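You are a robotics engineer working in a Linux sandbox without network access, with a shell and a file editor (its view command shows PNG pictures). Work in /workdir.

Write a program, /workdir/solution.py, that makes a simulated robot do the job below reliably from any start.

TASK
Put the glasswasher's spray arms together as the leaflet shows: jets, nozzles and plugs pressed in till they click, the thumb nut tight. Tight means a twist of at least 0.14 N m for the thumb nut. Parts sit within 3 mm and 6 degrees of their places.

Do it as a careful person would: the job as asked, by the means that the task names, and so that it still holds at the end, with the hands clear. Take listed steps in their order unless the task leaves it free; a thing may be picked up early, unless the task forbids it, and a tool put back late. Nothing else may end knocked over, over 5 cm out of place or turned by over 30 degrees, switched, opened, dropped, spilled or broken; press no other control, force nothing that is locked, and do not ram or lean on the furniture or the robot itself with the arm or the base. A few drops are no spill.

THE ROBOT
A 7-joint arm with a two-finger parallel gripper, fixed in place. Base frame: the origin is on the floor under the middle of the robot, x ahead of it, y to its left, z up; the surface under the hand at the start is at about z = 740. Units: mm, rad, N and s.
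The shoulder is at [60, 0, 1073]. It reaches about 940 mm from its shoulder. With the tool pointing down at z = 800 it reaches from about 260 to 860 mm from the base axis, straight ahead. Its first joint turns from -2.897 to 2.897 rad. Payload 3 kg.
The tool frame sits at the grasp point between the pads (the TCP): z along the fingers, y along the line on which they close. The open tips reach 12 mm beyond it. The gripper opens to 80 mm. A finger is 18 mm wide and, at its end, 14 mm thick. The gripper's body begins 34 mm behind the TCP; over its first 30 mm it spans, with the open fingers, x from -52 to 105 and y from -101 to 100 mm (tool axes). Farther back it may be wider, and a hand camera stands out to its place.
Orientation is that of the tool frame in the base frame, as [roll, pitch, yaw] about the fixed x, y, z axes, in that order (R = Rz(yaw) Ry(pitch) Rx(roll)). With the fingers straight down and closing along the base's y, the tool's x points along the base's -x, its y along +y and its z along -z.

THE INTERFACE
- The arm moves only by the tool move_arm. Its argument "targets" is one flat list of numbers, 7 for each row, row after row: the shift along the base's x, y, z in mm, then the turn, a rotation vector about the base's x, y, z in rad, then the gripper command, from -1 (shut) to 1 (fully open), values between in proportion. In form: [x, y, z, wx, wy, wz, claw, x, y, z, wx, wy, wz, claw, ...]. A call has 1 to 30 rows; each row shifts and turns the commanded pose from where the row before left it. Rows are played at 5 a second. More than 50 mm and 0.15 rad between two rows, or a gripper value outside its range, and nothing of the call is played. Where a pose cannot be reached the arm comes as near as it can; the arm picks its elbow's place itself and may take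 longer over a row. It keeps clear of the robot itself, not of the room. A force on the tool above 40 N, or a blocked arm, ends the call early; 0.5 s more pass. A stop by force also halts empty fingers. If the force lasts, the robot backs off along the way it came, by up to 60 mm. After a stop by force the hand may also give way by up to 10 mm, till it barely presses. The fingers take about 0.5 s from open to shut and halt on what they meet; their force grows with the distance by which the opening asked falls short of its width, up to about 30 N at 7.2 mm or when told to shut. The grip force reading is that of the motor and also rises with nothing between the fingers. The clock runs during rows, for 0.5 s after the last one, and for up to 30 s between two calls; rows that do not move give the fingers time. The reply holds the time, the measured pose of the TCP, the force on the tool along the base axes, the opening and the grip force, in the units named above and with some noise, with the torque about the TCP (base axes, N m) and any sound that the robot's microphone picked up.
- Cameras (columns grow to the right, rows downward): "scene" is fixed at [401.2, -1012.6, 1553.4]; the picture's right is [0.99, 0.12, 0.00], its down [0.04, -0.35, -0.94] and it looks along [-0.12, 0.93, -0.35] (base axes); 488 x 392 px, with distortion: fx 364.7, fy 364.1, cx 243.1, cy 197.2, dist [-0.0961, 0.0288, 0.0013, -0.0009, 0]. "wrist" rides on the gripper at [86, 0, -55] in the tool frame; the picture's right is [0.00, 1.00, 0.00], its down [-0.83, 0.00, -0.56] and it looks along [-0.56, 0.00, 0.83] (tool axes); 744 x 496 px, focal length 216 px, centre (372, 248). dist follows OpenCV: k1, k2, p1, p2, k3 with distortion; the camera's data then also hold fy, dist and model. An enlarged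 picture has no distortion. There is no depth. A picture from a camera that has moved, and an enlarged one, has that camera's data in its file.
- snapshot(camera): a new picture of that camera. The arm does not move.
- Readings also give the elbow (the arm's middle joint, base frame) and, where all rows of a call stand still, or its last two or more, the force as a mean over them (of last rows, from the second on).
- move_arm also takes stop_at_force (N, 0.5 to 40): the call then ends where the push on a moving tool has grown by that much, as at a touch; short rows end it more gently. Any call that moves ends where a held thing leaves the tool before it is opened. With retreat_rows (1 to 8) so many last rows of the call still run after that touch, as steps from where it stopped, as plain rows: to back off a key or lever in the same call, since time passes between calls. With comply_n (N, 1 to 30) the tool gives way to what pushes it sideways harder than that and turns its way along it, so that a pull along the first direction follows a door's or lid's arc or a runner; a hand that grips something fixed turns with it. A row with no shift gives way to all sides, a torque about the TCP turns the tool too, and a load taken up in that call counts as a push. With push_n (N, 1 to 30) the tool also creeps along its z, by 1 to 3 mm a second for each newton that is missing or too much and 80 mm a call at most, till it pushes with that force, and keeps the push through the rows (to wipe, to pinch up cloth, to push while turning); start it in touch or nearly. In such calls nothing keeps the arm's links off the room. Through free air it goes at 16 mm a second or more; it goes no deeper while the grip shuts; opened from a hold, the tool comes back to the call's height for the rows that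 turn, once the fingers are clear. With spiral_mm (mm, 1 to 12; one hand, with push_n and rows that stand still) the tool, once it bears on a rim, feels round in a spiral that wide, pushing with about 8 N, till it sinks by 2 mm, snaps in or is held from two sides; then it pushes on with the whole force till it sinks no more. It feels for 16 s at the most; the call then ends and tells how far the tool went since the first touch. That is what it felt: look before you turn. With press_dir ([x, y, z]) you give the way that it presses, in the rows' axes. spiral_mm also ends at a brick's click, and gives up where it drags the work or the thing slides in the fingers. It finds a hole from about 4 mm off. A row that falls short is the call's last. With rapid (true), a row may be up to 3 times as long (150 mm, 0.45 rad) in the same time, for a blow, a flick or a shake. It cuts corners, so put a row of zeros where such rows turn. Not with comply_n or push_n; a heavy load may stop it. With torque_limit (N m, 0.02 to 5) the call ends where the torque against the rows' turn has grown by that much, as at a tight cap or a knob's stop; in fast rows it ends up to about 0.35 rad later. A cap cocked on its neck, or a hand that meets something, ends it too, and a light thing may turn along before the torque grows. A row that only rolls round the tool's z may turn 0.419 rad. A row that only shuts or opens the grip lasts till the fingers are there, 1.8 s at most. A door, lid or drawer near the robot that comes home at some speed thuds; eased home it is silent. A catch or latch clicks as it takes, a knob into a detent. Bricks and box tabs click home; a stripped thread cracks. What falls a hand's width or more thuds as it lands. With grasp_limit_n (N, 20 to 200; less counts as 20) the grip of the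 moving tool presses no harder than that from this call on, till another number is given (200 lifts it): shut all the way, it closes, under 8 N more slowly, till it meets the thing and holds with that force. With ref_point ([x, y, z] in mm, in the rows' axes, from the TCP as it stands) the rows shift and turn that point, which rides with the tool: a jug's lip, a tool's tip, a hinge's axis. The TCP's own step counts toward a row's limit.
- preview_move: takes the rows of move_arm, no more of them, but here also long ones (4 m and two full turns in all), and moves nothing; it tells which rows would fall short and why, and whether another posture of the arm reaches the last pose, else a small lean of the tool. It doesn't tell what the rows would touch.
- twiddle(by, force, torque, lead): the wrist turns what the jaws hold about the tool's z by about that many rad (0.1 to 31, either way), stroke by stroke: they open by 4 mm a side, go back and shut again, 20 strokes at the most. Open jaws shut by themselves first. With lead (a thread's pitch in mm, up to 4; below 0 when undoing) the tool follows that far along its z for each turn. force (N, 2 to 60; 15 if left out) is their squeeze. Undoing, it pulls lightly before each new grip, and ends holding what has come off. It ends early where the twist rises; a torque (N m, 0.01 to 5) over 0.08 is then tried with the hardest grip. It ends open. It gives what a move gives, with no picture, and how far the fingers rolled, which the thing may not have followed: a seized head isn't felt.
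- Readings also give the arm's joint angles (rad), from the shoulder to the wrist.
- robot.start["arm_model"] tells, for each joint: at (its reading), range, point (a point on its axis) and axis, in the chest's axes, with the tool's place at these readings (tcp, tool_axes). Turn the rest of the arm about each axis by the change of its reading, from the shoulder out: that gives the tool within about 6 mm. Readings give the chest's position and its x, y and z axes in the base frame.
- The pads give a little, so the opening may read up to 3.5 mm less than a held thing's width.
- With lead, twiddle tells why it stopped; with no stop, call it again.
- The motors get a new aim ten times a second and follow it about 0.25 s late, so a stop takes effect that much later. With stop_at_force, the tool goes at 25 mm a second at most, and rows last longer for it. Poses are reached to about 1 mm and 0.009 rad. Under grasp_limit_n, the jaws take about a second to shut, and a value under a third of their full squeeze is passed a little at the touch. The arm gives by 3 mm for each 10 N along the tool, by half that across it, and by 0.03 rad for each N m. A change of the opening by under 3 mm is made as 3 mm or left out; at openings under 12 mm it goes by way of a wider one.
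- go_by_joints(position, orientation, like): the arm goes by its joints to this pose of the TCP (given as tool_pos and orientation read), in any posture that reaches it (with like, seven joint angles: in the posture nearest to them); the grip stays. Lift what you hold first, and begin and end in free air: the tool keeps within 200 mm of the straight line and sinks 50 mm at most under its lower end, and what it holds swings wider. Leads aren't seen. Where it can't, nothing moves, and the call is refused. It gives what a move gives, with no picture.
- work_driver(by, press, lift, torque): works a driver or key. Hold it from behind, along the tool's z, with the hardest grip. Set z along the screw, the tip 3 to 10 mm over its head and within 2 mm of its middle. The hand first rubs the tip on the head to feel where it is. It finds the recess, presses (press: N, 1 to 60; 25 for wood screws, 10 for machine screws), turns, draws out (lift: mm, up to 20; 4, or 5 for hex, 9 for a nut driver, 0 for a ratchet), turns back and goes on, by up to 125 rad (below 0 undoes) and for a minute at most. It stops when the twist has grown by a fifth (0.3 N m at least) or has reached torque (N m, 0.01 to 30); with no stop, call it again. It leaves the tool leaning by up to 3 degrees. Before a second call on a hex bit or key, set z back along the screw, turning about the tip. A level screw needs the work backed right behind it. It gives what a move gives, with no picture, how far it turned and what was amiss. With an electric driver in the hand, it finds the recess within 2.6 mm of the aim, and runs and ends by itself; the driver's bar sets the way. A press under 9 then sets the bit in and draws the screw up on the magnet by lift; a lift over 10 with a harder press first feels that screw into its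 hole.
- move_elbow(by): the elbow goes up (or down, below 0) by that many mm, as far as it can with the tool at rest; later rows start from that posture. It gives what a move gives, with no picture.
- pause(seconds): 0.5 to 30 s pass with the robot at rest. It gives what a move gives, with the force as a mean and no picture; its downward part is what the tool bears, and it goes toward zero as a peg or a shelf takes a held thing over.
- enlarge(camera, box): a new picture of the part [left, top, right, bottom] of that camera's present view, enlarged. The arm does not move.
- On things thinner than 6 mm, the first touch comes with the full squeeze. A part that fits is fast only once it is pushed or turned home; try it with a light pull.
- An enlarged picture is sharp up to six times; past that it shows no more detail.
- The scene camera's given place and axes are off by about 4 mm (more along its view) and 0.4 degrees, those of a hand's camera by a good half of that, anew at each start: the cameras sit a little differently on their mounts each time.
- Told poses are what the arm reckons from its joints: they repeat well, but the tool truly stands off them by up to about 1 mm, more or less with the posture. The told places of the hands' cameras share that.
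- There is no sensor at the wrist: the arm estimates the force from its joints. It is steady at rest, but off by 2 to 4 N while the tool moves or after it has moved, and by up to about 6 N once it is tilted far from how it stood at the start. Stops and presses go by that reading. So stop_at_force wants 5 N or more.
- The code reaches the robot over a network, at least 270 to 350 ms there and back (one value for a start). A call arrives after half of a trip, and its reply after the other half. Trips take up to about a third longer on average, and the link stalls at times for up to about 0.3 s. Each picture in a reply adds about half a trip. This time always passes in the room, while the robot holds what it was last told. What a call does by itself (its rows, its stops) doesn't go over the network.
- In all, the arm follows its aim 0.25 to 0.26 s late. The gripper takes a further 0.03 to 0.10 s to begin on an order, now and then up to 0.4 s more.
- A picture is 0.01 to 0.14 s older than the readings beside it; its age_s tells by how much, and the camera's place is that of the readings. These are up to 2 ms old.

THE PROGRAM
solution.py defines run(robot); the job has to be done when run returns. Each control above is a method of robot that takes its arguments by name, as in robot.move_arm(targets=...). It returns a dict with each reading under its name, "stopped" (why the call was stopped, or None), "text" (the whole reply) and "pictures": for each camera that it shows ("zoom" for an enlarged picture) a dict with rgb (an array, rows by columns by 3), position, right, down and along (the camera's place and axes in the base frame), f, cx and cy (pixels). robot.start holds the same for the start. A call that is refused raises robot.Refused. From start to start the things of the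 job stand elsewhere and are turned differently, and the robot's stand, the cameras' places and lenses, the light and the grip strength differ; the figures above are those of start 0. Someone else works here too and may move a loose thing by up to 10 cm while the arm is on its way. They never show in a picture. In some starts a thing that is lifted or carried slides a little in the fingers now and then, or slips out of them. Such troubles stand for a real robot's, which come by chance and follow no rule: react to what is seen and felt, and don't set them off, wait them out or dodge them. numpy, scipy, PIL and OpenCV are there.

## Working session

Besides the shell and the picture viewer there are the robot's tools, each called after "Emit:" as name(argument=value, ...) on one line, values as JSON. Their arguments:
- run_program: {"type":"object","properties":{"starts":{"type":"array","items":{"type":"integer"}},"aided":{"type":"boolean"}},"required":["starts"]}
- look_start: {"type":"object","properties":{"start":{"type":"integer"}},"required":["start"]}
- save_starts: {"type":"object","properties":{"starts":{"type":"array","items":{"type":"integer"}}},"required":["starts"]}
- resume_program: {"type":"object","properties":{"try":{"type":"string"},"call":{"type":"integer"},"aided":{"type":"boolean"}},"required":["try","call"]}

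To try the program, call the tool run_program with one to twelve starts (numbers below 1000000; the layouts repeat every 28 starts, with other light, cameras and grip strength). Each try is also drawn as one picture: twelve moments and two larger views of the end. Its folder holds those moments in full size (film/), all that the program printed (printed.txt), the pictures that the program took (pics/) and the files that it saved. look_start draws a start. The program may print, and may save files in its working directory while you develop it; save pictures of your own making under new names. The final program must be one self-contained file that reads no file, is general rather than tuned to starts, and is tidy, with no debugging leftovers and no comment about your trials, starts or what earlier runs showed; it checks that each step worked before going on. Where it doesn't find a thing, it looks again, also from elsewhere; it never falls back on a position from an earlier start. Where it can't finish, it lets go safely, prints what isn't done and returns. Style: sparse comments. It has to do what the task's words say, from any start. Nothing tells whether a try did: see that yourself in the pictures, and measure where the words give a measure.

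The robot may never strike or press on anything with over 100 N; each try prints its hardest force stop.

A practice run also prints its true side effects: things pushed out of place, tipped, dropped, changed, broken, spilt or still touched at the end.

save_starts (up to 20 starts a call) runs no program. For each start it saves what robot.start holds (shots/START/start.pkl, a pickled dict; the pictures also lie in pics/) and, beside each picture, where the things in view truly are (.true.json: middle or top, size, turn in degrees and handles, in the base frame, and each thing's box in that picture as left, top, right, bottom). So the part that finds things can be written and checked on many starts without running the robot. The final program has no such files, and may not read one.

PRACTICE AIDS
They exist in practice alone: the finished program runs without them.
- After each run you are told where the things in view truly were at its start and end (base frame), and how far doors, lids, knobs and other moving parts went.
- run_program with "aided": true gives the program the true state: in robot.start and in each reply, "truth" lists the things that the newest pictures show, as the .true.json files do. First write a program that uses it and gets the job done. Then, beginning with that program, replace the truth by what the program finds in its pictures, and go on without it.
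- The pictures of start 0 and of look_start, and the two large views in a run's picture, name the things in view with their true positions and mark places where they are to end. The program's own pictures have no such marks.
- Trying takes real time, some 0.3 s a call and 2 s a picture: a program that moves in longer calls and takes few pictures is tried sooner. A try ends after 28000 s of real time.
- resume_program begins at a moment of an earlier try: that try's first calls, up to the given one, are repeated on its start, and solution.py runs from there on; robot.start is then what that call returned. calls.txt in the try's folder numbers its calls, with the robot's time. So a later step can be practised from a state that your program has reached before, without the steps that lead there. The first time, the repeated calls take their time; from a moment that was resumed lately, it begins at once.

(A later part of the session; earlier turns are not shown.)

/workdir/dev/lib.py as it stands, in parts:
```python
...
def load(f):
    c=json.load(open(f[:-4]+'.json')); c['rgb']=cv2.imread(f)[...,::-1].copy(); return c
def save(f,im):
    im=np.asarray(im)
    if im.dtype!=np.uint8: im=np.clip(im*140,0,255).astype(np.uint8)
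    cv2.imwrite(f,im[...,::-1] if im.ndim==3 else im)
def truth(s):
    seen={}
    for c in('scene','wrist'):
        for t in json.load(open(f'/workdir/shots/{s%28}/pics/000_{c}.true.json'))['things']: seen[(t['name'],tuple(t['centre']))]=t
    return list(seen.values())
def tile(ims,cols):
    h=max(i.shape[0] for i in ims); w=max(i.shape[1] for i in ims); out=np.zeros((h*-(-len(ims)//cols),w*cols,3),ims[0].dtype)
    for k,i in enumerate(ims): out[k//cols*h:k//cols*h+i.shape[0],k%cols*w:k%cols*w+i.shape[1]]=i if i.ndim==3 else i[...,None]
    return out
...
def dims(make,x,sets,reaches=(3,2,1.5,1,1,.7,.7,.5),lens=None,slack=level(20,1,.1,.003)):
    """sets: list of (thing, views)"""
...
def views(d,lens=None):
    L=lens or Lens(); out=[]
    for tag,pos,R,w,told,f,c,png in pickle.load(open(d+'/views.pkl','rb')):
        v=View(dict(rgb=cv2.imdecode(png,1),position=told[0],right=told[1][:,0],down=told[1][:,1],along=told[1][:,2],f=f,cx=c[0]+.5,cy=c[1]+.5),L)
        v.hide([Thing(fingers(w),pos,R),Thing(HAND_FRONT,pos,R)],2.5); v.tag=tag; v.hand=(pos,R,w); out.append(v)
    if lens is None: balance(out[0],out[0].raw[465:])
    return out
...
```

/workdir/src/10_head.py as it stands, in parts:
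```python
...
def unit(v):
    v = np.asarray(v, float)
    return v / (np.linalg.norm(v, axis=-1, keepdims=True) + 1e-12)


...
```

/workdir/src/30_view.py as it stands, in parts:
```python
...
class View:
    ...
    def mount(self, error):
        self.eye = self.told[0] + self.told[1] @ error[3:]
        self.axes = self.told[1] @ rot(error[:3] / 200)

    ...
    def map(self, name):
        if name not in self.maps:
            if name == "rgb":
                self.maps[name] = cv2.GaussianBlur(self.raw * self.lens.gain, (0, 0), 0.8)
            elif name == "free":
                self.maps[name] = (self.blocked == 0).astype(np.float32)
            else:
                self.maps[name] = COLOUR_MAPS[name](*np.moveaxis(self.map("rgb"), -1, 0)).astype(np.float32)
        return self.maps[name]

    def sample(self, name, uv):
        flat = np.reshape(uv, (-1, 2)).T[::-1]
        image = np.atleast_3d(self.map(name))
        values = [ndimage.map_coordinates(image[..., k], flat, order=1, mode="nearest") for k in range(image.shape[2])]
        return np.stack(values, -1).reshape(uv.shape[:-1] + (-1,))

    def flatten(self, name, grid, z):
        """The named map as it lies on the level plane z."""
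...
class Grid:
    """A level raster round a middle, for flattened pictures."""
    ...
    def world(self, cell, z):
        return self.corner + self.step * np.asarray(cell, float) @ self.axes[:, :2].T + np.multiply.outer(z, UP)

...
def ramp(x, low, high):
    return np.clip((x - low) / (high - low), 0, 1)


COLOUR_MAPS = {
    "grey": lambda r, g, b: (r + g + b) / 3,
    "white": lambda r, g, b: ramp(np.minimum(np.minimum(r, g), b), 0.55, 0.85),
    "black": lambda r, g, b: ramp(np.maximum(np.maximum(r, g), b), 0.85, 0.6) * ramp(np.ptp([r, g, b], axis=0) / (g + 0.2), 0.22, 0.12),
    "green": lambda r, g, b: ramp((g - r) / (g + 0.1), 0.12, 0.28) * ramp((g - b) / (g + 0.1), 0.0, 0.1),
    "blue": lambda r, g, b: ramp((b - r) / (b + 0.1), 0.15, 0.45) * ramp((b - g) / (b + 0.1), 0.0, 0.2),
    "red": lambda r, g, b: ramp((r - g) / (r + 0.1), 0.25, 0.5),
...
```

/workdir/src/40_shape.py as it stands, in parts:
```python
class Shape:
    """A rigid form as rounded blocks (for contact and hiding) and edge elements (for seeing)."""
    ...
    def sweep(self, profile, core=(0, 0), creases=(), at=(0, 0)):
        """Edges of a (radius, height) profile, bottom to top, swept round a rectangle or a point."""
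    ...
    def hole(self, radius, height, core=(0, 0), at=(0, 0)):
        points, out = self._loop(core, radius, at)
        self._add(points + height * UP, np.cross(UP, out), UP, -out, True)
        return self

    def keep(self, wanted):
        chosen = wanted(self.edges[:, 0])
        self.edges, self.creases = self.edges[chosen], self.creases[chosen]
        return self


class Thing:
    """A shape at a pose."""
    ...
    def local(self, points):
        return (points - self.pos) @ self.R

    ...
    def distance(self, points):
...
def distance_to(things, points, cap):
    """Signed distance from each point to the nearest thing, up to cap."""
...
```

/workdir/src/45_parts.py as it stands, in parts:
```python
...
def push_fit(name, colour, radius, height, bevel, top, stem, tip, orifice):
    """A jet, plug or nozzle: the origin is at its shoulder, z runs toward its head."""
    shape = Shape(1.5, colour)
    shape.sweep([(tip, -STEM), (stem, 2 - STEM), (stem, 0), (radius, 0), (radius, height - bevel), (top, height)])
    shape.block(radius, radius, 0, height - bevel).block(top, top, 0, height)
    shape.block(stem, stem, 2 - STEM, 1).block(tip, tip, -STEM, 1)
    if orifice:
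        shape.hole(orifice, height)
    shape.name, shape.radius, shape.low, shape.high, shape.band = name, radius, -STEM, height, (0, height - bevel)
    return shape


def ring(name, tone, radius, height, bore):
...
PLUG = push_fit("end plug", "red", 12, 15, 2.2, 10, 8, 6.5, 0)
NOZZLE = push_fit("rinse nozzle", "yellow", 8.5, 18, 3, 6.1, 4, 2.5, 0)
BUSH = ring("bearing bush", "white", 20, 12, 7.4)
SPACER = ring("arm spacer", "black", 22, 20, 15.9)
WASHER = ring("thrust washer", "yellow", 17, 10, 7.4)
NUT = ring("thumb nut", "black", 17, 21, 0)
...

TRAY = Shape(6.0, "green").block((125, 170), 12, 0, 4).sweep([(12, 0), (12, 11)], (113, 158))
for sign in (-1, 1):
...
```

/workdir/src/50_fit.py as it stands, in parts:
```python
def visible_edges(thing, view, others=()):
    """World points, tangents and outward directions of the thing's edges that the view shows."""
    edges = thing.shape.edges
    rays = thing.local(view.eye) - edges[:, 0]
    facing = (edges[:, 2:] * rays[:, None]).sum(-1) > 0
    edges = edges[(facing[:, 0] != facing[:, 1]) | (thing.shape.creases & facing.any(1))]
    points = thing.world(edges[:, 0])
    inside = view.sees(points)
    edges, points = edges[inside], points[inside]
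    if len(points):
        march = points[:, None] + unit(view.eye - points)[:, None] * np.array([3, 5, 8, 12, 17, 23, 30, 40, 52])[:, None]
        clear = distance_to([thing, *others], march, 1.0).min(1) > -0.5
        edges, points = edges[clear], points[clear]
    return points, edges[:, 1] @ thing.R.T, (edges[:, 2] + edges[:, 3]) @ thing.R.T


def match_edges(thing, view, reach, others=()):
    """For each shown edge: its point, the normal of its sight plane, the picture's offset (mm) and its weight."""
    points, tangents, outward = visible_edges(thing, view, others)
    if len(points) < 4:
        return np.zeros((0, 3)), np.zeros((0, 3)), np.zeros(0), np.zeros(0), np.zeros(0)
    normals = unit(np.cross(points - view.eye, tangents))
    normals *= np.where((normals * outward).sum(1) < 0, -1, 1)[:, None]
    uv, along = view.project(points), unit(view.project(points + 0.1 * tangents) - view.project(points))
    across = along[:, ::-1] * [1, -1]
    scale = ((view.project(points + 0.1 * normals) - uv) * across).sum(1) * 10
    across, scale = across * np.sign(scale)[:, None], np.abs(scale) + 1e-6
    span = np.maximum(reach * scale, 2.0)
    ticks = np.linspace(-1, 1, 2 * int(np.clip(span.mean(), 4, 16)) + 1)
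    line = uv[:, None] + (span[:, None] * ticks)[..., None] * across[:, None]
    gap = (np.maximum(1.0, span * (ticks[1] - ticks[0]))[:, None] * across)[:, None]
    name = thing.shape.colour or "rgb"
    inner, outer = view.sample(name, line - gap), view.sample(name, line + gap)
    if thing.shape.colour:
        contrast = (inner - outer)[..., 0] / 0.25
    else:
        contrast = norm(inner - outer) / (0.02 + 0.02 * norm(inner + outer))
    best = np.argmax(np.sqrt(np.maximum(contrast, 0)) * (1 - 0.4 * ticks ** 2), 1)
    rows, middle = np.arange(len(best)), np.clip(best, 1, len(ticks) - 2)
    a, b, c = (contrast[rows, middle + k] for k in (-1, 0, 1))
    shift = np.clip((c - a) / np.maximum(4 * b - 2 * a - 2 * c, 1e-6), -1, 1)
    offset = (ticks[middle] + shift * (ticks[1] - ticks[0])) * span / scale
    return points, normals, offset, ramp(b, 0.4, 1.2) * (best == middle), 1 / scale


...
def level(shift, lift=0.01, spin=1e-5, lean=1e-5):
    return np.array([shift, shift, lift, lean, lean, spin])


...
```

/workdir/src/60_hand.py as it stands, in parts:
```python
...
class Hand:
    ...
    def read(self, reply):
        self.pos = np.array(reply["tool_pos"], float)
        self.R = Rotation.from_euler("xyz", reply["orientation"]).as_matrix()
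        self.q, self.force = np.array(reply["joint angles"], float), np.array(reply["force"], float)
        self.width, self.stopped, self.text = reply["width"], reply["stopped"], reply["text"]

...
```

```bash
cd /workdir && cat src/70_find.py dev/lib.py dev/t8.py; cat solution.py | tail -80
```

```text
def balance(view, pixels):
    """Sets the colour gains so that these neutral pixels come out as a grey of 1."""
    view.lens.gain = (1 / np.maximum(np.median(pixels.reshape(-1, 3), axis=0), 1)).astype(np.float32)
    view.maps.clear()


def correlate(field, grid, points, weights, yaw):
    """The weighted sum of the field under a pattern of points, for every place of the pattern."""
    cells = np.rint(points[:, :2] @ rot_z(yaw - grid.yaw)[:2, :2].T / grid.step).astype(int)
    half = np.abs(cells).max(0) + 1
    kernel = np.zeros(2 * half[::-1] + 1, np.float32)
    np.add.at(kernel, (cells[:, 1] + half[1], cells[:, 0] + half[0]), weights)
    return cv2.filter2D(field.astype(np.float32), -1, kernel, borderType=cv2.BORDER_CONSTANT)


def peaks(scores, count, apart):
    """The best places in a stack of score maps, as (score, layer, cell)."""
    best, layer, found = scores.max(0), scores.argmax(0), []
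    for _ in range(count):
        row, column = np.unravel_index(best.argmax(), best.shape)
        found.append((best[row, column], layer[row, column], (column, row)))
        cv2.circle(best, (int(column), int(row)), int(apart), -9.0, -1)
    return found


def colour_field(views, name, grid, z):
    free = [view.flatten("free", grid, z) for view in views]
    total = sum(view.flatten(name, grid, z) * f for view, f in zip(views, free))
    return total / np.maximum(sum(free), min(2, len(views)))


def edge_field(views, grid, z):
    """Edge directions on the plane z as doubled angles, averaged over the views."""
    total, seen = np.zeros((2, *grid.shape), np.float32), 0
    for view in views:
        image = np.log(view.flatten("rgb", grid, z) + 0.2)
        free = cv2.erode(view.flatten("free", grid, z), np.ones((3, 3), np.uint8)) > 0.99
        gx, gy = cv2.Sobel(image, -1, 1, 0), cv2.Sobel(image, -1, 0, 1)
        total += np.stack([(gx * gx - gy * gy).sum(2), 2 * (gx * gy).sum(2)]) * free / ((gx * gx + gy * gy).sum(2) + 0.3)
        seen = seen + free
    return [cv2.GaussianBlur(part / np.maximum(seen, min(2, len(views))), (0, 0), 0.7) for part in total]


def edge_scores(shape, views, grid, z, yaws):
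    """How well the shape's upper edges lie on picture edges, at every place and yaw."""
    edges = shape.edges[shape.creases | (shape.edges[:, 3, 2] > 0.99)]
    heights = np.round(edges[:, 0, 2] / 2) * 2
    scores = np.zeros((len(yaws), *grid.shape), np.float32)
    for height in np.unique(heights):
        points, tangents = edges[heights == height, 0], edges[heights == height, 1]
        if len(points) > 0.1 * len(edges):
            cos, sin = edge_field(views, grid, z + points[:, 2].mean())
            for score, yaw in zip(scores, yaws):
                twice = 2 * (bearing(tangents) + yaw - grid.yaw)
                score -= correlate(cos, grid, points, np.cos(twice), yaw) + correlate(sin, grid, points, np.sin(twice), yaw)
    return scores / len(edges)


def find_trays(view):
    grid, yaws = Grid(view.eye, 1100, 7.0), np.radians(np.arange(0, 180, 4))
    green = colour_field([view], "green", grid, TRAY_Z + 4)
    rim = TRAY.edges[TRAY.edges[:, 0, 2] > 0]
    points = np.vstack([rim[:, 0] - 9 * rim[:, 2], rim[:, 0] + 14 * rim[:, 2]])
    scores = np.array([correlate(green, grid, points, np.repeat([1, -1], len(rim)) / len(rim), yaw) for yaw in yaws])
    trays = []
    for score, layer, cell in peaks(scores, 2, 220 / grid.step):
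        pos, yaw = grid.world(cell, TABLE_Z), yaws[layer]
        if score > 0.55:
            tray = Thing(TRAY, pos, rot_z(yaw + np.pi * (heading(yaw + np.pi / 2) @ pos < 0)))
            trays.append(fit(tray, [view], (12, 8, 5), level(30, spin=0.2)))
    return trays


def ring_tone(thing, views):
    """The share of a ring's top face that shows its colour."""
    shape, shares = thing.shape, []
    points = thing.world(heading(np.arange(16) * np.pi / 8) * (shape.radius + shape.bore) / 2 + shape.high * UP)
    for view in views:
        shares += list(view.sample(shape.tone, view.project(points))[view.sees(points), 0])
    return np.mean(shares) if shares else 0.0


def find_level(shape, views, grid, heights, yaws=(0.0,), others=(), count=3):
    """The best match of an upright shape that rests near one of the heights, or None."""
    scores = np.concatenate([edge_scores(shape, views, grid, z, yaws) for z in heights])
    if shape.tone:
        face = heading(np.arange(24) * np.pi / 12) * (shape.radius + shape.bore) / 2
        tone = colour_field(views, shape.tone, grid, np.mean(heights) + shape.high)
        scores = (np.maximum(scores, 0) + 0.1) * correlate(tone, grid, face, 1 / 24, 0.0)
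    found = []
    for _, layer, cell in peaks(scores, count, 12 / grid.step):
        thing = Thing(shape, grid.world(cell, heights[layer // len(yaws)]), rot_z(yaws[layer % len(yaws)]))
        fit(thing, views, (5, 3, 2, 1.5, 1), level(10, 3, 0.1 if len(yaws) > 1 else 1e-5), others)
        if shape.tone:
            thing.support *= ring_tone(thing, views)
        found.append(thing)
    best = max(found, key=lambda thing: thing.support)
    return best if best.support > 0.3 else None


def find_leaflet(views, middle, yaw):
    """The leaning card, from the bright foot line nearest the front."""
    grid, yaws = Grid(middle, (420, 260), 3.0, yaw), yaw + np.radians(np.arange(-20, 21, 1.5))
    foot = np.outer(np.linspace(-208, 208, 120), [1.0, 0.0])
    steps = []
    for view in views:
        light = cv2.dilate(np.log(view.flatten("grey", grid, TABLE_Z + 2) + 0.2), np.ones((2, 2), np.uint8))
        free = cv2.erode(view.flatten("free", grid, TABLE_Z + 2), np.ones((13, 3), np.uint8)) > 0.99
        front = np.roll(ndimage.median_filter(light, (7, 1)), 5, 0)
        behind = np.roll(ndimage.median_filter(light, (5, 1)), -3, 0)
        green = cv2.dilate(view.flatten("green", grid, TABLE_Z + 2), np.ones((9, 3), np.uint8))
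        steps.append(np.where(free, np.clip((behind - front) / 0.25, -1, 1) * (1 - green), np.nan))
    field = np.nan_to_num(np.fmin.reduce(steps))
    ends = np.outer(np.r_[-250:-220:3, 220:250:3], [1.0, 0.0])
    weights = np.r_[np.ones(len(foot)), -np.ones(len(ends))] / len(foot)
    scores = np.array([correlate(field, grid, np.vstack([foot, ends]), weights, y) for y in yaws])
    score, layer, cell = peaks(ndimage.uniform_filter1d(scores, 3, 1), 1, 1)[0]
    if score > 0.4:
        return Thing(LEAFLET, grid.world(cell, TABLE_Z), rot_z(yaws[layer]) @ rot([np.pi / 2 - LEAFLET_LEAN, 0, 0]))
    return None


def find_heaps(views, grid):
    """Large blue patches, such as a cloth, as tall blocks."""
    blue = (colour_field(views, "blue", grid, TABLE_Z + 25) > 0.7).astype(np.uint8)
    blue = cv2.morphologyEx(blue, cv2.MORPH_OPEN, np.ones((int(55 / grid.step),) * 2, np.uint8))
    heaps = []
    for contour in cv2.findContours(blue, cv2.RETR_EXTERNAL, cv2.CHAIN_APPROX_SIMPLE)[0]:
        corner, size = np.reshape(cv2.boundingRect(contour), (2, 2))
        shape = Shape().block(size * grid.step / 2 + 15, 30, 0, 170)
        heaps.append(Thing(shape, grid.world(corner + size / 2, TABLE_Z), grid.axes))
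    return heaps


FREE_POSE = np.array([8.0, 8.0, 8.0, 0.6, 0.6, 0.6])
START_AXES = np.vstack([UP, -UP] + [heading(np.arange(n) * 2 * np.pi / n + tilt) * np.sin(tilt) + UP * np.cos(tilt)
                                    for n, tilt in ((5, 0.8), (6, np.pi / 2), (4, 2.3))])


def head_middle(part):
    return part.world(sum(part.shape.band) / 2 * UP)


def fit_any_way(shape, middle, views, others, axes=START_AXES):
    """The best pose of a push-fit part whose head lies about middle."""
    def settled(part, reaches):
        for reach in reaches:
            fit(part, views, [reach], FREE_POSE, others)
        return part

    trials = [settled(Thing(shape, middle - 6 * axis, frame_about(axis)), (5, 4, 3, 2)) for axis in axes]
    trials.sort(key=lambda part: -part.support)
    return max((settled(part, (2, 2, 1.5, 1.5, 1)) for part in trials[:4]), key=lambda part: part.support)


def find_push_fits(shape, views, grid, others, known=(), count=9):
    """Parts of one colour, from where the views agree on that colour; known things are left out."""
    heights = TABLE_Z + np.arange(2, 44, 3.0)
    volume = np.array([colour_field(views, shape.colour, grid, z) for z in heights]) ** 3
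    volume = ndimage.uniform_filter(volume, [3, *[int(1.3 * shape.radius / grid.step)] * 2], mode="constant")
    volume -= ndimage.uniform_filter(volume.max(0), int(70 / grid.step))
    found = []
    for score, layer, cell in peaks(volume, count + len(known), 1.5 * shape.radius / grid.step):
        middle = grid.world(cell, heights[layer])
        if score < 0.2 or len(found) == count or distance_to([*known, *found], middle, 5.0) < 3:
            continue
        near = [thing for thing in (*others, *known, *found) if thing.distance(middle) < 45]
        part = fit_any_way(shape, middle, [view for view in views if view.sees(middle)], near)
        if part.support > 0.45 and distance_to([*known, *found], head_middle(part), 5.0) > 3:
            found.append(part)
    return found


import glob,json,pickle,time,os,sys
exec(''.join(open(f).read() for f in sorted(glob.glob('/workdir/src/*.py'))))
np.set_printoptions(precision=2,suppress=True,linewidth=200)
def load(f):
    c=json.load(open(f[:-4]+'.json')); c['rgb']=cv2.imread(f)[...,::-1].copy(); return c
def save(f,im):
    im=np.asarray(im)
    if im.dtype!=np.uint8: im=np.clip(im*140,0,255).astype(np.uint8)
    cv2.imwrite(f,im[...,::-1] if im.ndim==3 else im)
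def truth(s):
    seen={}
    for c in('scene','wrist'):
        for t in json.load(open(f'/workdir/shots/{s%28}/pics/000_{c}.true.json'))['things']: seen[(t['name'],tuple(t['centre']))]=t
    return list(seen.values())
def tile(ims,cols):
    h=max(i.shape[0] for i in ims); w=max(i.shape[1] for i in ims); out=np.zeros((h*-(-len(ims)//cols),w*cols,3),ims[0].dtype)
    for k,i in enumerate(ims): out[k//cols*h:k//cols*h+i.shape[0],k%cols*w:k%cols*w+i.shape[1]]=i if i.ndim==3 else i[...,None]
    return out
def draw(v,things,others=(),im=None,col=(255,0,255)):
    im=v.raw.copy() if im is None else im
    for t in things:
        for u in v.project(visible_edges(t,v,others)[0]): cv2.circle(im,tuple(np.round(u*8).astype(int)),6,col,-1,cv2.LINE_AA,3)
    return im
def dims(make,x,sets,reaches=(3,2,1.5,1,1,.7,.7,.5),lens=None,slack=level(20,1,.1,.003)):
    """sets: list of (thing, views)"""
    from scipy.spatial import cKDTree
    x=np.array(x,float); x0=x.copy(); n=len(x); z0=[t.pos.copy() for t,_ in sets]
    for reach in reaches:
        S=make(*x); P=[make(*(x+.004*np.eye(n)[i])) for i in range(n)]; T=cKDTree(S.edges[:,0]); J=[];O=[];W=[]
        N=n+6*len(sets)+6
        for k,(t,vs) in enumerate(sets):
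            t.shape=S
            for v in vs:
                p,m,o,w,px=match_edges(t,v,reach)
                if not len(p): continue
                i=T.query(t.local(p))[1]; j=np.zeros((len(p),N))
                for c,q in enumerate(P):
                    if len(q.edges)==len(S.edges): j[:,c]=(((q.edges[i,0]-S.edges[i,0])@t.R.T)*m).sum(1)/.004
                j[:,n+6*k:n+6*k+6]=np.c_[m,np.cross(p-t.pos,m)]
                if lens: j[:,-6:]=-np.c_[np.cross(p-v.eye,m)@v.axes/200,m@v.axes]
                J.append(j);O.append(o);W.append(w/np.hypot(.1,.3*px)**2/9)
        J,O,W=map(np.concatenate,(J,O,W)); s=np.zeros(N); pr=np.diag(1/np.r_[np.ones(n)*2,np.tile(slack,len(sets)),np.ones(6)]**2)
        d=np.r_[x-x0,np.concatenate([np.r_[t.pos-z,rotvec(t.R@rot_z(t.yaw).T)] for (t,_),z in zip(sets,z0)]),np.zeros(6)]
        for wd in(2,3,4):
            w=W/(1+((O-J@s)/(reach/wd))**2)**2; H=J.T*w@J+pr; s=np.linalg.solve(H,J.T@(w*O)-pr@d)
        x+=s[:n]
        for k,(t,vs) in enumerate(sets):
            t.pos=t.pos+s[n+6*k:n+6*k+3]; t.R=rot(s[n+6*k+3:n+6*k+6])@t.R
        if lens:
            lens.error=lens.error+s[-6:]
            for t,vs in sets:
                for v in vs: v.mount(lens.error)
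    print(make.__name__,dict(zip(make.__code__.co_varnames,np.round(x,2).tolist())),'sd',np.sqrt(np.diag(np.linalg.inv(H)))[:n],'med',np.median(abs(O)).round(3),[t.pos for t,_ in sets][:3],lens.error if lens else '')
    return x
def views(d,lens=None):
    L=lens or Lens(); out=[]
    for tag,pos,R,w,told,f,c,png in pickle.load(open(d+'/views.pkl','rb')):
        v=View(dict(rgb=cv2.imdecode(png,1),position=told[0],right=told[1][:,0],down=told[1][:,1],along=told[1][:,2],f=f,cx=c[0]+.5,cy=c[1]+.5),L)
        v.hide([Thing(fingers(w),pos,R),Thing(HAND_FRONT,pos,R)],2.5); v.tag=tag; v.hand=(pos,R,w); out.append(v)
    if lens is None: balance(out[0],out[0].raw[465:])
    return out
SH={s.name:s for s in(JET,PLUG,NOZZLE,BUSH,SPACER,WASHER,NUT,HUB,WASH_ARM,RINSE_ARM)}; SH.update(tray=TRAY,rack=RACK,leaflet=LEAFLET)
def crop(v,t,size=110,half=22,name=None,others=(),dots=True):
    c=head_middle(t) if hasattr(t.shape,'band') else t.pos; u=v.project(c); k=size/2/(half*v.f/max(v.depth(c),1))
    im=np.clip(v.raw*v.lens.gain*150,0,255).astype(np.uint8) if name is None else np.repeat((v.map(name)*255).astype(np.uint8)[...,None],3,2)
    M=np.array([[k,0,size/2-k*u[0]],[0,k,size/2-k*u[1]]]); im=cv2.warpAffine(im,M,(size,size),flags=cv2.INTER_CUBIC)
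    if dots:
      for p in v.project(visible_edges(t,v,others)[0]):
        p=np.round(M@np.r_[p,1]).astype(int)
        if 0<=p.min() and p.max()<size: im[p[1],p[0]]=(255,0,255) if t.shape.colour!='red' else (0,255,0)
    return im
exec(open('dev/lib.py').read())
for s in (27,21,2,13,25):
    for v in views(f'runs/016_start{s}'):
        if v.tag=='wide': print(s,[(t.pos[:2].round().tolist(),round(t.yaw*57.3),round(float(t.support),2)) for t in find_trays(v)])
ims=[]
for s in (0,4,8,18,21,23):
    vs=views(f'runs/016_start{s}'); T=truth(s); t0=time.time()
    def err(th,n):
        if th is None: return 'NONE'
        c=th.world(UP*(th.shape.blocks[:,2]+th.shape.blocks[:,5]).max()/2+UP*(th.shape.blocks[:,2]-th.shape.blocks[:,5]).min()/2); t=[x for x in T if n in x['name']]
        if not t: return f'{c} s{th.support:.2f}'
        t=min(t,key=lambda x:norm(c-x['centre'])); return (f"{c-t['centre']}" if norm(c-t['centre'])<12 else f'?{c}')+f" t{np.degrees(np.arccos(th.axis[2])):.0f}/{t['tilt']} s{th.support:.2f}"
    by=lambda *t:[v for v in vs if v.tag in t]
    trays=find_trays(by('wide')[-1]); trays+=[t for v in by('wide') for t in find_trays(v)]
    trays.sort(key=lambda t:bearing(t.pos)); pt,at=trays[0],trays[-1]; mid=(pt.pos+at.pos)/2
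    first=by('wide','arms')+by('hub')[:1]
    hub=find_level(HUB,by('hub')[:1]+by('wide'),Grid(mid,300,2.5,pt.yaw),[TABLE_Z])
    lf=find_leaflet(by('hub')[:1]+by('wide'),hub.pos+pt.R[:,1]*220+pt.R[:,0]*100,pt.yaw); heaps=find_heaps(by('wide'),Grid(mid+200*pt.R[:,1],(700,450),6,pt.yaw))
    rack=find_level(RACK,by('far')[:1],Grid(pt.pos,(170,220),2,pt.yaw),[RACK_Z],pt.yaw+np.radians(np.r_[-10:11:2,170:191:2]))
    L=vs[0].lens; calibrate(L,by('far','near'),rack,[]); [v.mount(L.error) for v in vs]
    fit(pt,by('far','near'),(5,3,2,1),level(10,1,.1)); fit(hub,by('hub','far'),(4,2,1),level(10,1))
    print(s,'cal',L.error,rack.pos[2].round(2),round(rack.support,2),'rack in tray',pt.local(rack.pos),round(57.3*(rack.yaw-pt.yaw),1),'tray',round(pt.support,2),pt.pos[2].round(1),'hub',err(hub,'hub'),len(heaps),round(time.time()-t0,1))
    A=[find_level(S,by('arms','wide'),Grid(at.pos,(190,130),2,at.yaw),[TRAY_Z],np.radians(np.arange(0,180,1.5))) for S in(WASH_ARM,RINSE_ARM)]
    g=Grid(pt.pos,(290,320),1.5,pt.yaw); far=by('far','near')
    Rg=[find_level(S,far,g,[TABLE_Z,TRAY_Z],others=[rack]) for S in(BUSH,SPACER,WASHER,NUT)]
    print('  ',[err(a,n) for a,n in zip(A+Rg,('wash arm','rinse arm','bush','spacer','washer','nut'))],round(time.time()-t0,1))
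    P=[]
    for S in(JET,PLUG,NOZZLE):
        p=find_push_fits(S,far,Grid(pt.pos,(290,320),2,pt.yaw),[rack,pt],[r for r in Rg if r]+P); P+=p; print('  ',len(p),[err(x,S.name) for x in p],round(time.time()-t0,1))
    pickle.dump((L.error,[(t.shape.name if hasattr(t.shape,'name') else n,t.pos,t.R) for n,t in [('tray',pt),('tray',at),('rack',rack),('leaflet',lf)]+[('',x) for x in [hub]+A+Rg+P] if t]),open(f'dev/world{s}.pkl','wb'))
    v=by('wide')[-1]; im=v.raw.copy()
    for t in [lf]+heaps:
        if t: cv2.polylines(im,[cv2.convexHull(v.project(t.corners()).astype(np.int32))],True,(255,0,0))
    ims.append(im[40:430])
save('pics/m.png',cv2.resize(tile(ims,3),None,fx=.7,fy=.7,interpolation=cv2.INTER_AREA))
        if not reached[0]:
            raise Retry("pose out of reach")
        ends, frames, seeds = np.array([self.pos, p]), np.array([self.R, R]), np.array([self.q, goal[0]])
        for height in (0, *np.arange(ends[:, 2].min() + 30, 1260, 40)):
            tops = np.column_stack([ends[:, :2], np.maximum(ends[:, 2], height)])
            q, reached = self.arm.solve(tops, frames, seeds, 10)
            if not reached.all():
                continue
            room = self.room(things, np.linspace(*q, int(np.abs(q[1] - q[0]).max() / 0.06 + norm(p - self.pos) / 20) + 3))
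            if room.min() >= np.clip(min(room[0], room[-1]) - 3, 10, 20):
                break
        else:
            raise Retry("no free way")
        if tops[0, 2] > self.pos[2]:
            self.line(tops[0])
        self.swing(q[1:])
        if tops[1, 2] > p[2]:
            self.line(p, R)

    def look(self, points=None):
        """A picture of the whole view, or enlarged round the points."""
        if points is None:
            picture = self.robot.snapshot(camera="wrist")["pictures"]["wrist"]
        else:
            local = ((points - self.pos) @ self.R - CAMERA_AT) @ CAMERA_AXES
            uv = np.clip([372, 248] + 216 * local[:, :2] / np.maximum(local[:, 2:], 10), 0, [744, 430])
            half = np.clip(np.max(np.ptp(uv, axis=0) / [3, 2]) + 3, 41.5, 248) * np.array([1.5, 1])
            middle = np.clip((uv.min(0) + uv.max(0)) / 2, half, [744, 496] - half)
            picture = self.robot.enlarge(camera="wrist", box=np.r_[middle - half, middle + half].tolist())["pictures"]["zoom"]
        view = View(picture, self.lens)
        view.hide([self.body(), Thing(HAND_FRONT, self.pos, self.R)], 2.5)
        return view


def sight_pose(target, yaw, slant, distance):
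    """The tool pose from which the camera sees the target, slant rad off the vertical toward yaw."""
    R = tool_frame(yaw, 0.3 - slant)
    return target - distance * (heading(yaw) * np.sin(slant) - UP * np.cos(slant)) - R @ CAMERA_AT, R


def balance(view, pixels, brightness):
    """Sets the colour gains so that these neutral pixels come out grey."""
    view.lens.gain = (brightness / np.maximum(np.median(pixels.reshape(-1, 3), axis=0), 1)).astype(np.float32)
    view.maps.clear()


def find_trays(view):
    grid = Grid(view.eye, 1100, 4.0)
    green = (view.flatten("green", grid, TRAY_Z) * view.flatten("free", grid, TRAY_Z) > 0.5).astype(np.uint8)
    green = cv2.morphologyEx(green, cv2.MORPH_CLOSE, np.ones((7, 7), np.uint8))
    trays = []
    for contour in cv2.findContours(green, cv2.RETR_EXTERNAL, cv2.CHAIN_APPROX_SIMPLE)[0]:
        middle, size, angle = cv2.minAreaRect(contour)
        if np.abs(np.sort(size) * grid.step - [250, 340]).max() < 35:
            pos, yaw = grid.world(middle, TABLE_Z), np.radians(angle) + (size[0] > size[1]) * np.pi / 2
            trays.append(Thing(TRAY, pos, rot_z(yaw + np.pi * (heading(yaw + np.pi / 2) @ pos < 0))))
    return trays


def run(robot):
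    np.set_printoptions(precision=2,suppress=True,linewidth=200)
    L=open('log.txt','w')
    def log(*a): print(*a,file=L,flush=True)
    H=Hand(robot); foot=H.arm.shoulder*[1,1,0]
    def gap(q):
        J=H.arm.forward(q)[2][0]; P=np.linspace(J[3],J[5],30); return norm(P[:,:2]-[-174,186]).min().round(),norm(P-[-115,175,1550]).min().round()
    def gj(az,r,z,spin=0,tilt=0):
        p=foot+r*heading(np.radians(az))+z*UP; R=tool_frame(np.radians(az+spin),np.radians(tilt)); q=H.arm.postures(p[None],R[None])[0][0]
        try: H.read(robot.go_by_joints(position=p.tolist(),like=q.tolist(),orientation=Rotation.from_matrix(R).as_euler('xyz').tolist())); log(az,r,z,gap(q),gap(H.q),q[:4],H.q[:4])
        except robot.Refused as e: log(az,r,z,gap(q),str(e)[:90])
    for az in(100,110,114,118,122,126,130): gj(az,700,900)
    gj(100,700,900)
    for az in(110,116,122,128,134):
        H.line(foot+700*heading(np.radians(az))+900*UP,tool_frame(np.radians(az))); log('line',az,gap(H.q),H.q[:4],norm(H.pos-foot-700*heading(np.radians(az))-900*UP).round(1),H.stopped)
    gj(100,700,900)
    for az in(112,118,124): gj(az,600,900)
    gj(80,420,1240)
    for az in(90,96,102,110): gj(az,420,1240)
    gj(80,500,1130)
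    for az in(100,106,112,118): gj(az,500,1130)
```

View /workdir/start0/pics/000_wrist.png

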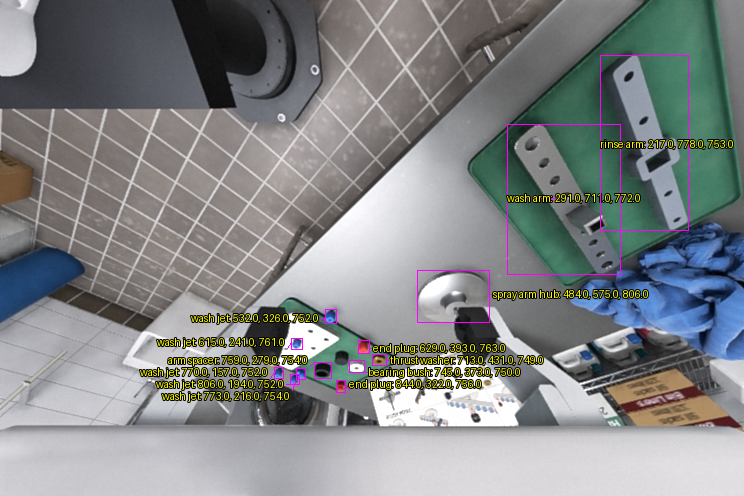

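```bash
cd /workdir && ls runs | tr '\n' ' '; ls runs/016_start4 runs/016_start4/pics; cat dev/t9.py; cat > /tmp/a.py <<'E'
exec(open('dev/lib.py').read())
vs=views('runs/016_start4')
print([(v.tag,v.raw.shape,round(v.f)) for v in vs])
save('pics/m.png',tile([v.raw for v in vs if v.tag in('far','near')][:6],2))
from collections import Counter
for s in range(28):
    print(s,[(t['name'].split()[-1][0],t['tilt'],round(t['centre'][2])) for t in truth(s) if t['name'].split()[-1] in('jet','plug','nozzle')].__repr__().replace("'","").replace(' ',''))
E
python3 /tmp/a.py
```

```text
002_start1 004_start0 005_start0 006_start1 007_start0 008_start0 009_start0 010_start0 011_start0 012_start0 013_start0 014_start0 015_start18 015_start3 015_start4 015_start5 016_start0 016_start13 016_start18 016_start2 016_start21 016_start23 016_start25 016_start27 016_start4 016_start6 016_start8 016_start9 017_start2 runs/016_start4:
calls.txt
film
film.png
log.txt
pics
printed.txt
solution.py
views.pkl

runs/016_start4/pics:
000_scene.json
000_scene.png
000_wrist.json
000_wrist.png
002_wrist.json
002_wrist.png
005_wrist.json
005_wrist.png
006_zoom.json
006_zoom.png
007_zoom.json
007_zoom.png
009_zoom.json
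009_zoom.png
010_zoom.json
010_zoom.png
013_zoom.json
013_zoom.png
016_zoom.json
016_zoom.png
021_zoom.json
021_zoom.png
024_zoom.json
024_zoom.png
027_zoom.json
027_zoom.png
028_zoom.json
028_zoom.png
exec(open('dev/lib.py').read())
ims=[]
for s,idx in((0,[1,3,7,8]),(8,[1,2,9,10]),(23,[1,11])):
    e,W=pickle.load(open(f'dev/world{s}.pkl','rb')); vs=views(f'runs/016_start{s}'); [v.mount(e) for v in vs]
    P=[Thing(SH[n],p,R) for n,p,R in W if SH[n].colour in('blue','red','yellow')]
    for i in idx:
        for v in [v for v in vs if v.tag in('far','near')]: ims+=[crop(v,P[i]),crop(v,P[i],name=P[i].shape.colour)]
save('pics/m.png',tile(ims,12))
[('wide', (496, 744, 3), 216), ('wide', (496, 744, 3), 216), ('arms', (496, 744, 3), 559), ('hub', (496, 744, 3), 351), ('far', (496, 744, 3), 360), ('hub', (496, 744, 3), 356), ('far', (496, 744, 3), 347), ('near', (496, 744, 3), 291), ('near', (496, 744, 3), 277), ('far', (496, 744, 3), 365), ('far', (496, 744, 3), 338)]
0 [(j,0,752),(j,0,761),(j,90,754),(j,0,761),(j,0,752),(j,0,752),(p,180,756),(p,0,763),(n,90,752),(n,90,752)]
1 [(j,0,756),(j,0,761),(j,0,756),(j,90,754),(j,90,754),(j,0,756),(p,0,752),(p,0,756),(n,90,752),(n,90,752)]
2 [(j,0,761),(j,0,763),(j,47,756),(j,0,756),(p,90,752),(p,0,761),(n,99,754),(n,90,752),(n,0,762),(n,90,753)]
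3 [(j,90,755),(j,0,761),(j,0,752),(j,0,761),(j,0,752),(j,0,756),(p,0,752),(p,0,752),(n,90,752),(n,0,762)]
4 [(j,90,751),(j,0,761),(j,180,752),(j,45,760),(j,90,755),(j,90,754),(p,129,759),(p,0,756),(n,0,762),(n,0,762)]
5 [(j,0,756),(j,0,756),(j,0,756),(j,0,756),(j,0,756),(j,0,752),(p,0,756),(p,0,756),(n,156,759),(n,90,752)]
6 [(j,0,761),(j,0,752),(j,0,756),(j,0,763),(j,0,756),(p,129,755),(n,0,762),(n,0,762),(n,0,762),(n,90,752)]
7 [(j,90,750),(j,0,761),(j,90,754),(j,0,761),(j,90,750),(j,180,752),(p,16,757),(p,30,760),(n,90,752),(n,90,752),(n,90,752)]
8 [(j,0,756),(j,0,761),(j,0,752),(j,0,761),(j,0,756),(j,0,756),(p,0,752),(p,180,756),(n,112,756),(n,90,752)]
9 [(j,0,752),(j,0,761),(j,0,756),(j,0,763),(j,0,752),(j,180,752),(p,0,752),(p,0,756),(n,0,762),(n,90,752),(n,0,762)]
10 [(j,158,754),(j,0,761),(j,0,756),(j,0,761),(j,0,756),(j,0,752),(p,90,752),(p,0,752),(n,0,762),(n,90,752),(n,0,762),(n,0,762)]
11 [(j,0,752),(j,0,761),(j,0,756),(j,0,761),(j,0,756),(j,0,763),(p,0,752),(p,0,752),(n,0,762),(n,90,752)]
12 [(j,42,759),(j,0,761),(j,0,763),(j,39,759),(j,0,756),(j,0,752),(p,0,756),(p,38,760),(n,90,752),(n,90,748)]
13 [(j,45,760),(j,45,760),(j,46,760),(j,0,761),(j,0,756),(j,0,756),(p,180,756),(p,90,756),(n,0,762),(n,90,752)]
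14 [(j,0,756),(j,47,756),(j,0,763),(j,0,761),(j,0,763),(p,62,756),(p,0,756),(n,90,752),(n,90,752),(n,0,762),(n,0,762)]
15 [(j,90,750),(j,0,761),(j,0,756),(j,0,761),(j,0,756),(j,90,754),(p,19,757),(p,0,756),(n,90,752),(n,90,752)]
16 [(j,0,756),(j,41,759),(j,47,756),(j,0,761),(j,47,756),(j,0,756),(p,0,763),(p,0,752),(n,109,755),(n,0,762)]
17 [(j,0,756),(j,0,761),(j,0,756),(j,0,761),(j,0,752),(j,0,752),(p,0,756),(p,0,756),(n,0,762),(n,90,752)]
18 [(j,180,752),(j,0,756),(j,90,750),(j,0,756),(j,0,756),(j,180,752),(p,0,752),(p,180,756),(n,0,762),(n,0,762)]
19 [(j,0,756),(j,0,756),(j,0,761),(j,109,757),(p,0,761),(n,88,755),(n,90,752),(n,0,762),(n,90,752)]
20 [(j,0,756),(j,0,756),(j,0,756),(j,0,761),(j,0,752),(j,0,756),(p,0,756),(p,0,752),(n,90,752),(n,0,762)]
21 [(j,0,752),(j,0,761),(j,180,752),(j,0,761),(j,0,756),(j,90,750),(p,0,756),(p,180,752),(n,0,762),(n,90,752)]
22 [(j,44,760),(j,0,761),(j,0,752),(j,0,761),(j,0,752),(j,180,752),(p,90,756),(p,180,756),(n,90,752),(n,0,762)]
23 [(j,90,750),(j,0,756),(j,0,756),(j,0,756),(j,0,756),(j,0,763),(p,0,752),(p,0,756),(n,0,762),(n,90,752)]
24 [(j,0,752),(j,0,761),(j,0,756),(j,0,761),(j,0,752),(j,90,751),(p,0,756),(p,0,763),(n,90,752),(n,0,762)]
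25 [(j,0,756),(j,0,761),(j,0,752),(j,40,759),(j,0,756),(p,0,752),(p,0,756),(n,90,752),(n,90,752),(n,0,762)]
26 [(j,180,752),(j,0,761),(j,0,756),(j,0,761),(j,180,752),(j,0,752),(p,180,752),(p,0,756),(n,0,762),(n,180,757)]
27 [(j,90,751),(j,47,760),(j,90,754),(j,0,761),(j,44,759),(j,0,752),(p,90,752),(p,0,763),(n,125,757),(n,90,752),(n,0,762)]
```

View /workdir/pics/m.png

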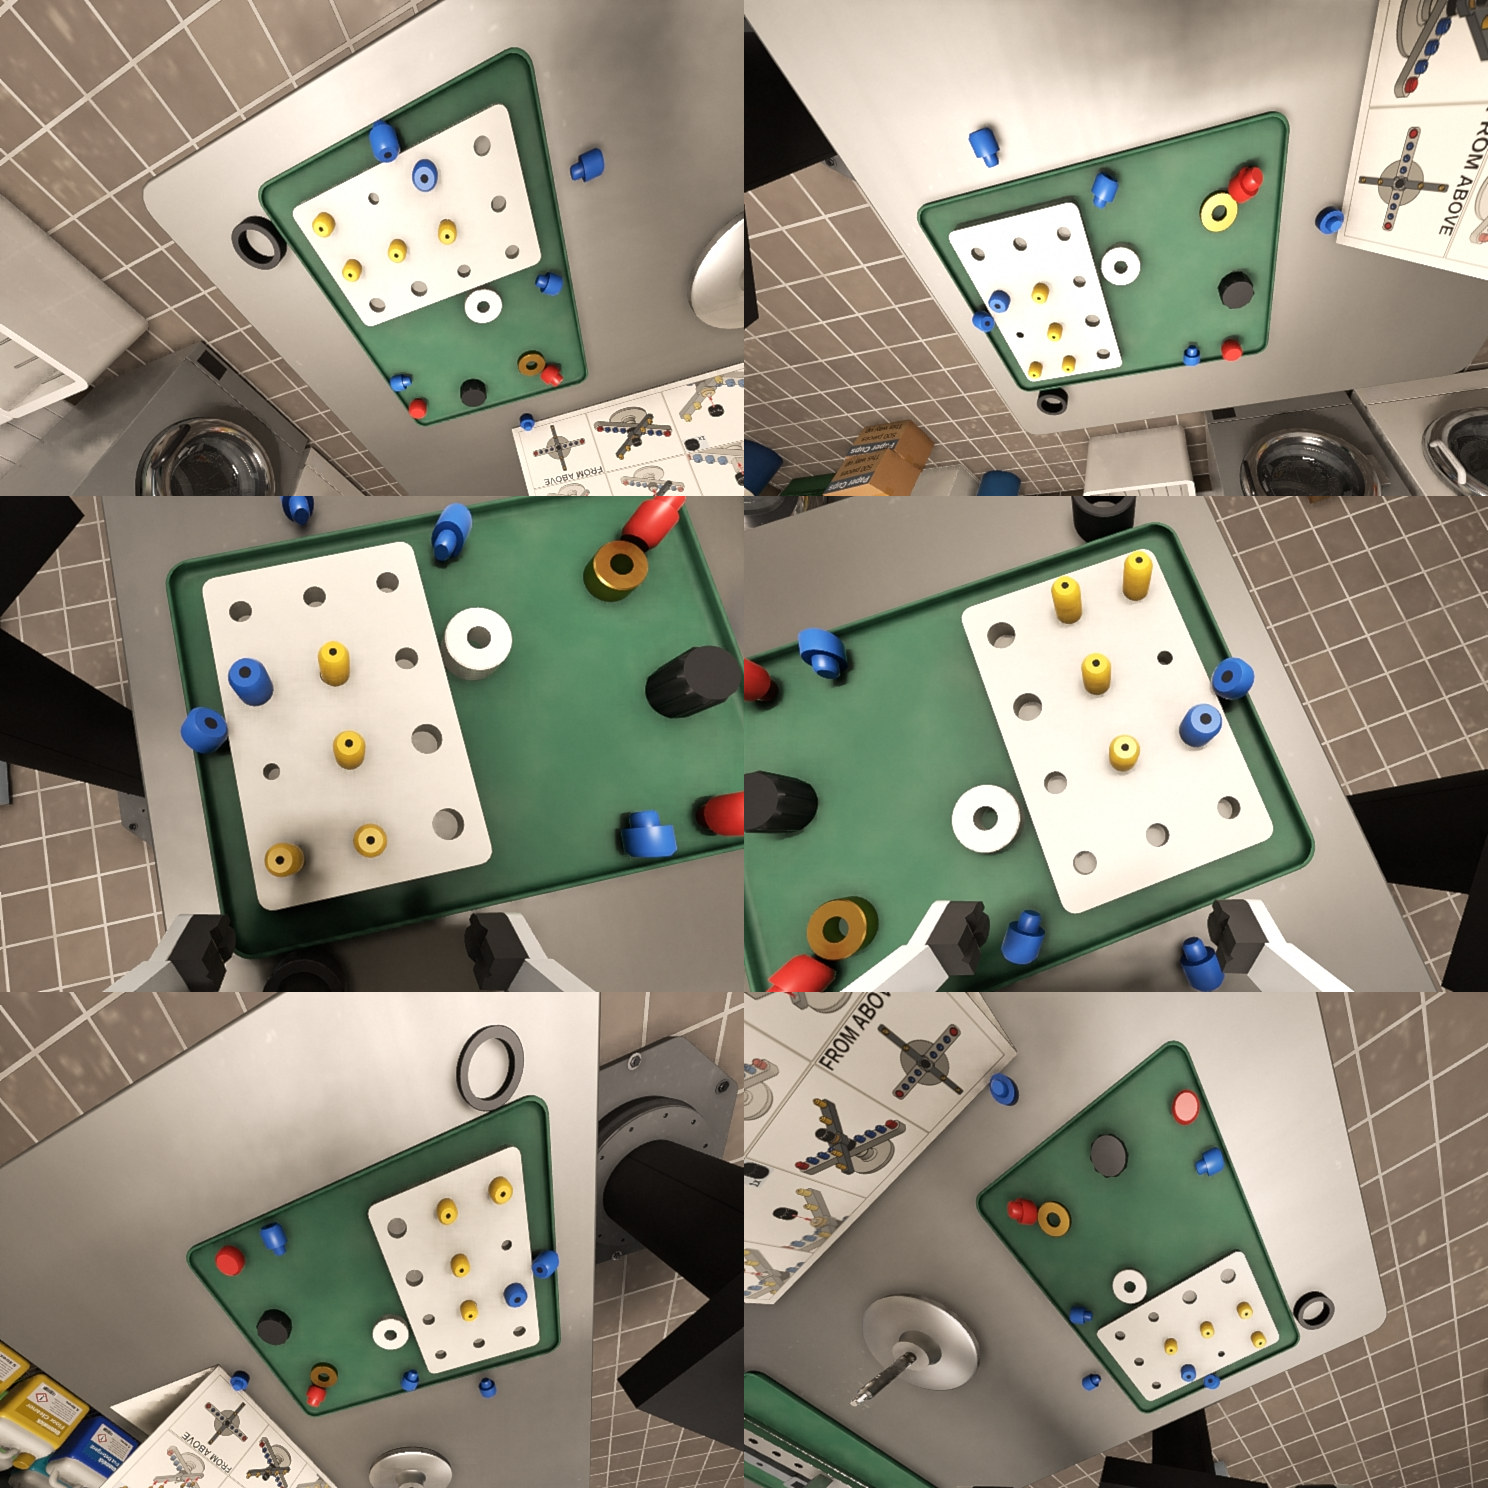

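```bash
cd /workdir && python3 - <<'E'
import re
def sub(f,a,b):
    s=open(f).read(); assert s.count(a)==1,(f,a,s.count(a)); open(f,'w').write(s.replace(a,b))
sub('src/30_view.py','''                self.maps[name] = cv2.GaussianBlur(self.raw * self.lens.gain, (0, 0), 0.8)
''','''                gain = self.lens.gain
                self.maps[name] = cv2.GaussianBlur(np.minimum(self.raw * gain, 255 * gain.min()), (0, 0), 0.8)
''')
sub('src/30_view.py','''            else:
                self.maps[name] = COLOUR_MAPS''','''            elif name.endswith(" area"):
                strength = self.map(name[:-5])
                self.maps[name] = ramp(strength / np.maximum(cv2.dilate(strength, np.ones((3, 3))), 0.25), 0.25, 0.6)
            else:
                self.maps[name] = COLOUR_MAPS''')
s=open('src/30_view.py').read(); i=s.index('    "blue": lambda')
s=s[:i]+'''    "blue": lambda r, g, b: b - np.maximum(r, g),
    "red": lambda r, g, b: 0.7 * (r - g - np.abs(g - b)),
    "yellow": lambda r, g, b: 0.7 * (np.minimum(r, g) - b - 0.2 * np.maximum(r - g, 0)),
}


'''
open('src/30_view.py','w').write(s)
sub('src/50_fit.py','''        march = points[:, None] + unit(view.eye - points)[:, None] * np.array([3, 5, 8, 12, 17, 23, 30, 40, 52])[:, None]
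        clear = distance_to([thing, *others], march, 1.0).min(1) > -0.5
''','''        steps = np.array([-16, -12, -8, -5, -3, 1.5, 3, 5, 8, 12, 17, 23, 30, 40, 52])
        march = points[:, None] + unit(view.eye - points)[:, None] * steps[:, None]
        clear = distance_to(others, march[:, steps > 0], 1.0).min(1) > 0
        clear &= thing.distance(march if thing.shape.colour else march[:, steps > 2]).min(1) > -0.4
''')
sub('src/50_fit.py','''        contrast = (inner - outer)[..., 0] / 0.25
''','''        within, beyond = view.sample(name, line - 2 * gap), view.sample(name, line + 2.5 * gap)
        contrast = ((inner - outer) / 0.08 * ramp(within, 0.03, 0.1) * ramp(beyond, 0.2, 0.08))[..., 0]
''')
sub('src/45_parts.py','''    if orifice:
        shape.hole(orifice, height)
''','''    shape.orifice = orifice
''')
sub('src/45_parts.py','6.1, 4, 2.5, 0)','6.1, 4, 2.5, 1.9)')
sub('src/45_parts.py','TRAY = Shape(6.0, "green")','TRAY = Shape(6.0)')
sub('src/45_parts.py','''BUSH = ring("bearing bush", "white"''','''BUSH = ring("bearing bush", "white"''')
sub('src/45_parts.py','ring("thrust washer", "yellow"','ring("thrust washer", "yellow area"')
E
cat > /tmp/a.py <<'E'
exec(open('dev/lib.py').read())
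def tray(a,b,rad,w,h,f):
    return Shape(4.0).sweep([(rad,0),(rad,h)],(a-rad,b-rad),[1]).keep(lambda p:p[:,2]>1).hole(rad-w,h,(a-rad,b-rad))
for s in (0,8,18,23):
    e,W=pickle.load(open(f'dev/world{s}.pkl','rb')); vs=views(f'runs/016_start{s}'); [v.mount(e) for v in vs]
    t=Thing(TRAY,W[0][1],W[0][2]); t.pos[2]=W[2][1][2]-18
    dims(tray,[125,170,12,4,11,4],[(t,[v for v in vs if v.tag in('near','far')])],slack=level(20,.01,.1,.003))
    print(t.local(W[2][1]))
v=[v for v in vs if v.tag=='near']
g=Grid(t.world([0,-110,0]),(135,70),.3,t.yaw)
save('pics/m.png',tile([x.flatten('rgb',g,t.pos[2]+11) for x in v],1))
print([ (x['name'],x['size']) for x in truth(0) if 'size' in x][:3], truth(0)[0])
E
python3 /tmp/a.py
```

```text
tray {'a': 124.67, 'b': 169.65, 'rad': 15.88, 'w': 2.41, 'h': 10.23, 'f': 4.0} sd [0.07 0.08 0.48 0.07 0.08 2.  ] med 0.512 [array([688.13, 278.76, 739.7 ])] 
[ -0.09 -79.81  18.03]
tray {'a': 122.49, 'b': 168.31, 'rad': 12.93, 'w': 0.01, 'h': 9.52, 'f': 4.0} sd [0.05 0.08 0.62 0.06 0.07 2.  ] med 0.376 [array([339.48, 636.25, 740.98])] 
[  0.15 -80.78  17.89]
tray {'a': 124.77, 'b': 169.91, 'rad': 15.07, 'w': 1.92, 'h': 9.28, 'f': 4.0} sd [0.06 0.08 0.61 0.08 0.07 2.  ] med 0.492 [array([653.27, 244.02, 738.93])] 
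[  0.63 -79.71  18.01]
tray {'a': 125.17, 'b': 170.03, 'rad': 16.03, 'w': 2.53, 'h': 9.84, 'f': 4.0} sd [0.07 0.07 0.56 0.07 0.08 2.  ] med 0.512 [array([583.  , 243.  , 740.95])] 
[ -0.06 -79.76  18.07]
[('spray arm hub', [140.0, 140.0, 132.0]), ('wash arm', [312.0, 36.0, 56.0]), ('rinse arm', [284.0, 40.0, 18.0])] {'name': 'spray arm hub', 'centre': [484.0, 575.0, 806.0], 'size': [140.0, 140.0, 132.0], 'yaw': 6.0, 'tilt': 0, 'foot_top_z': [740.0, 872.0], 'box': [417, 270, 489, 322]}
```

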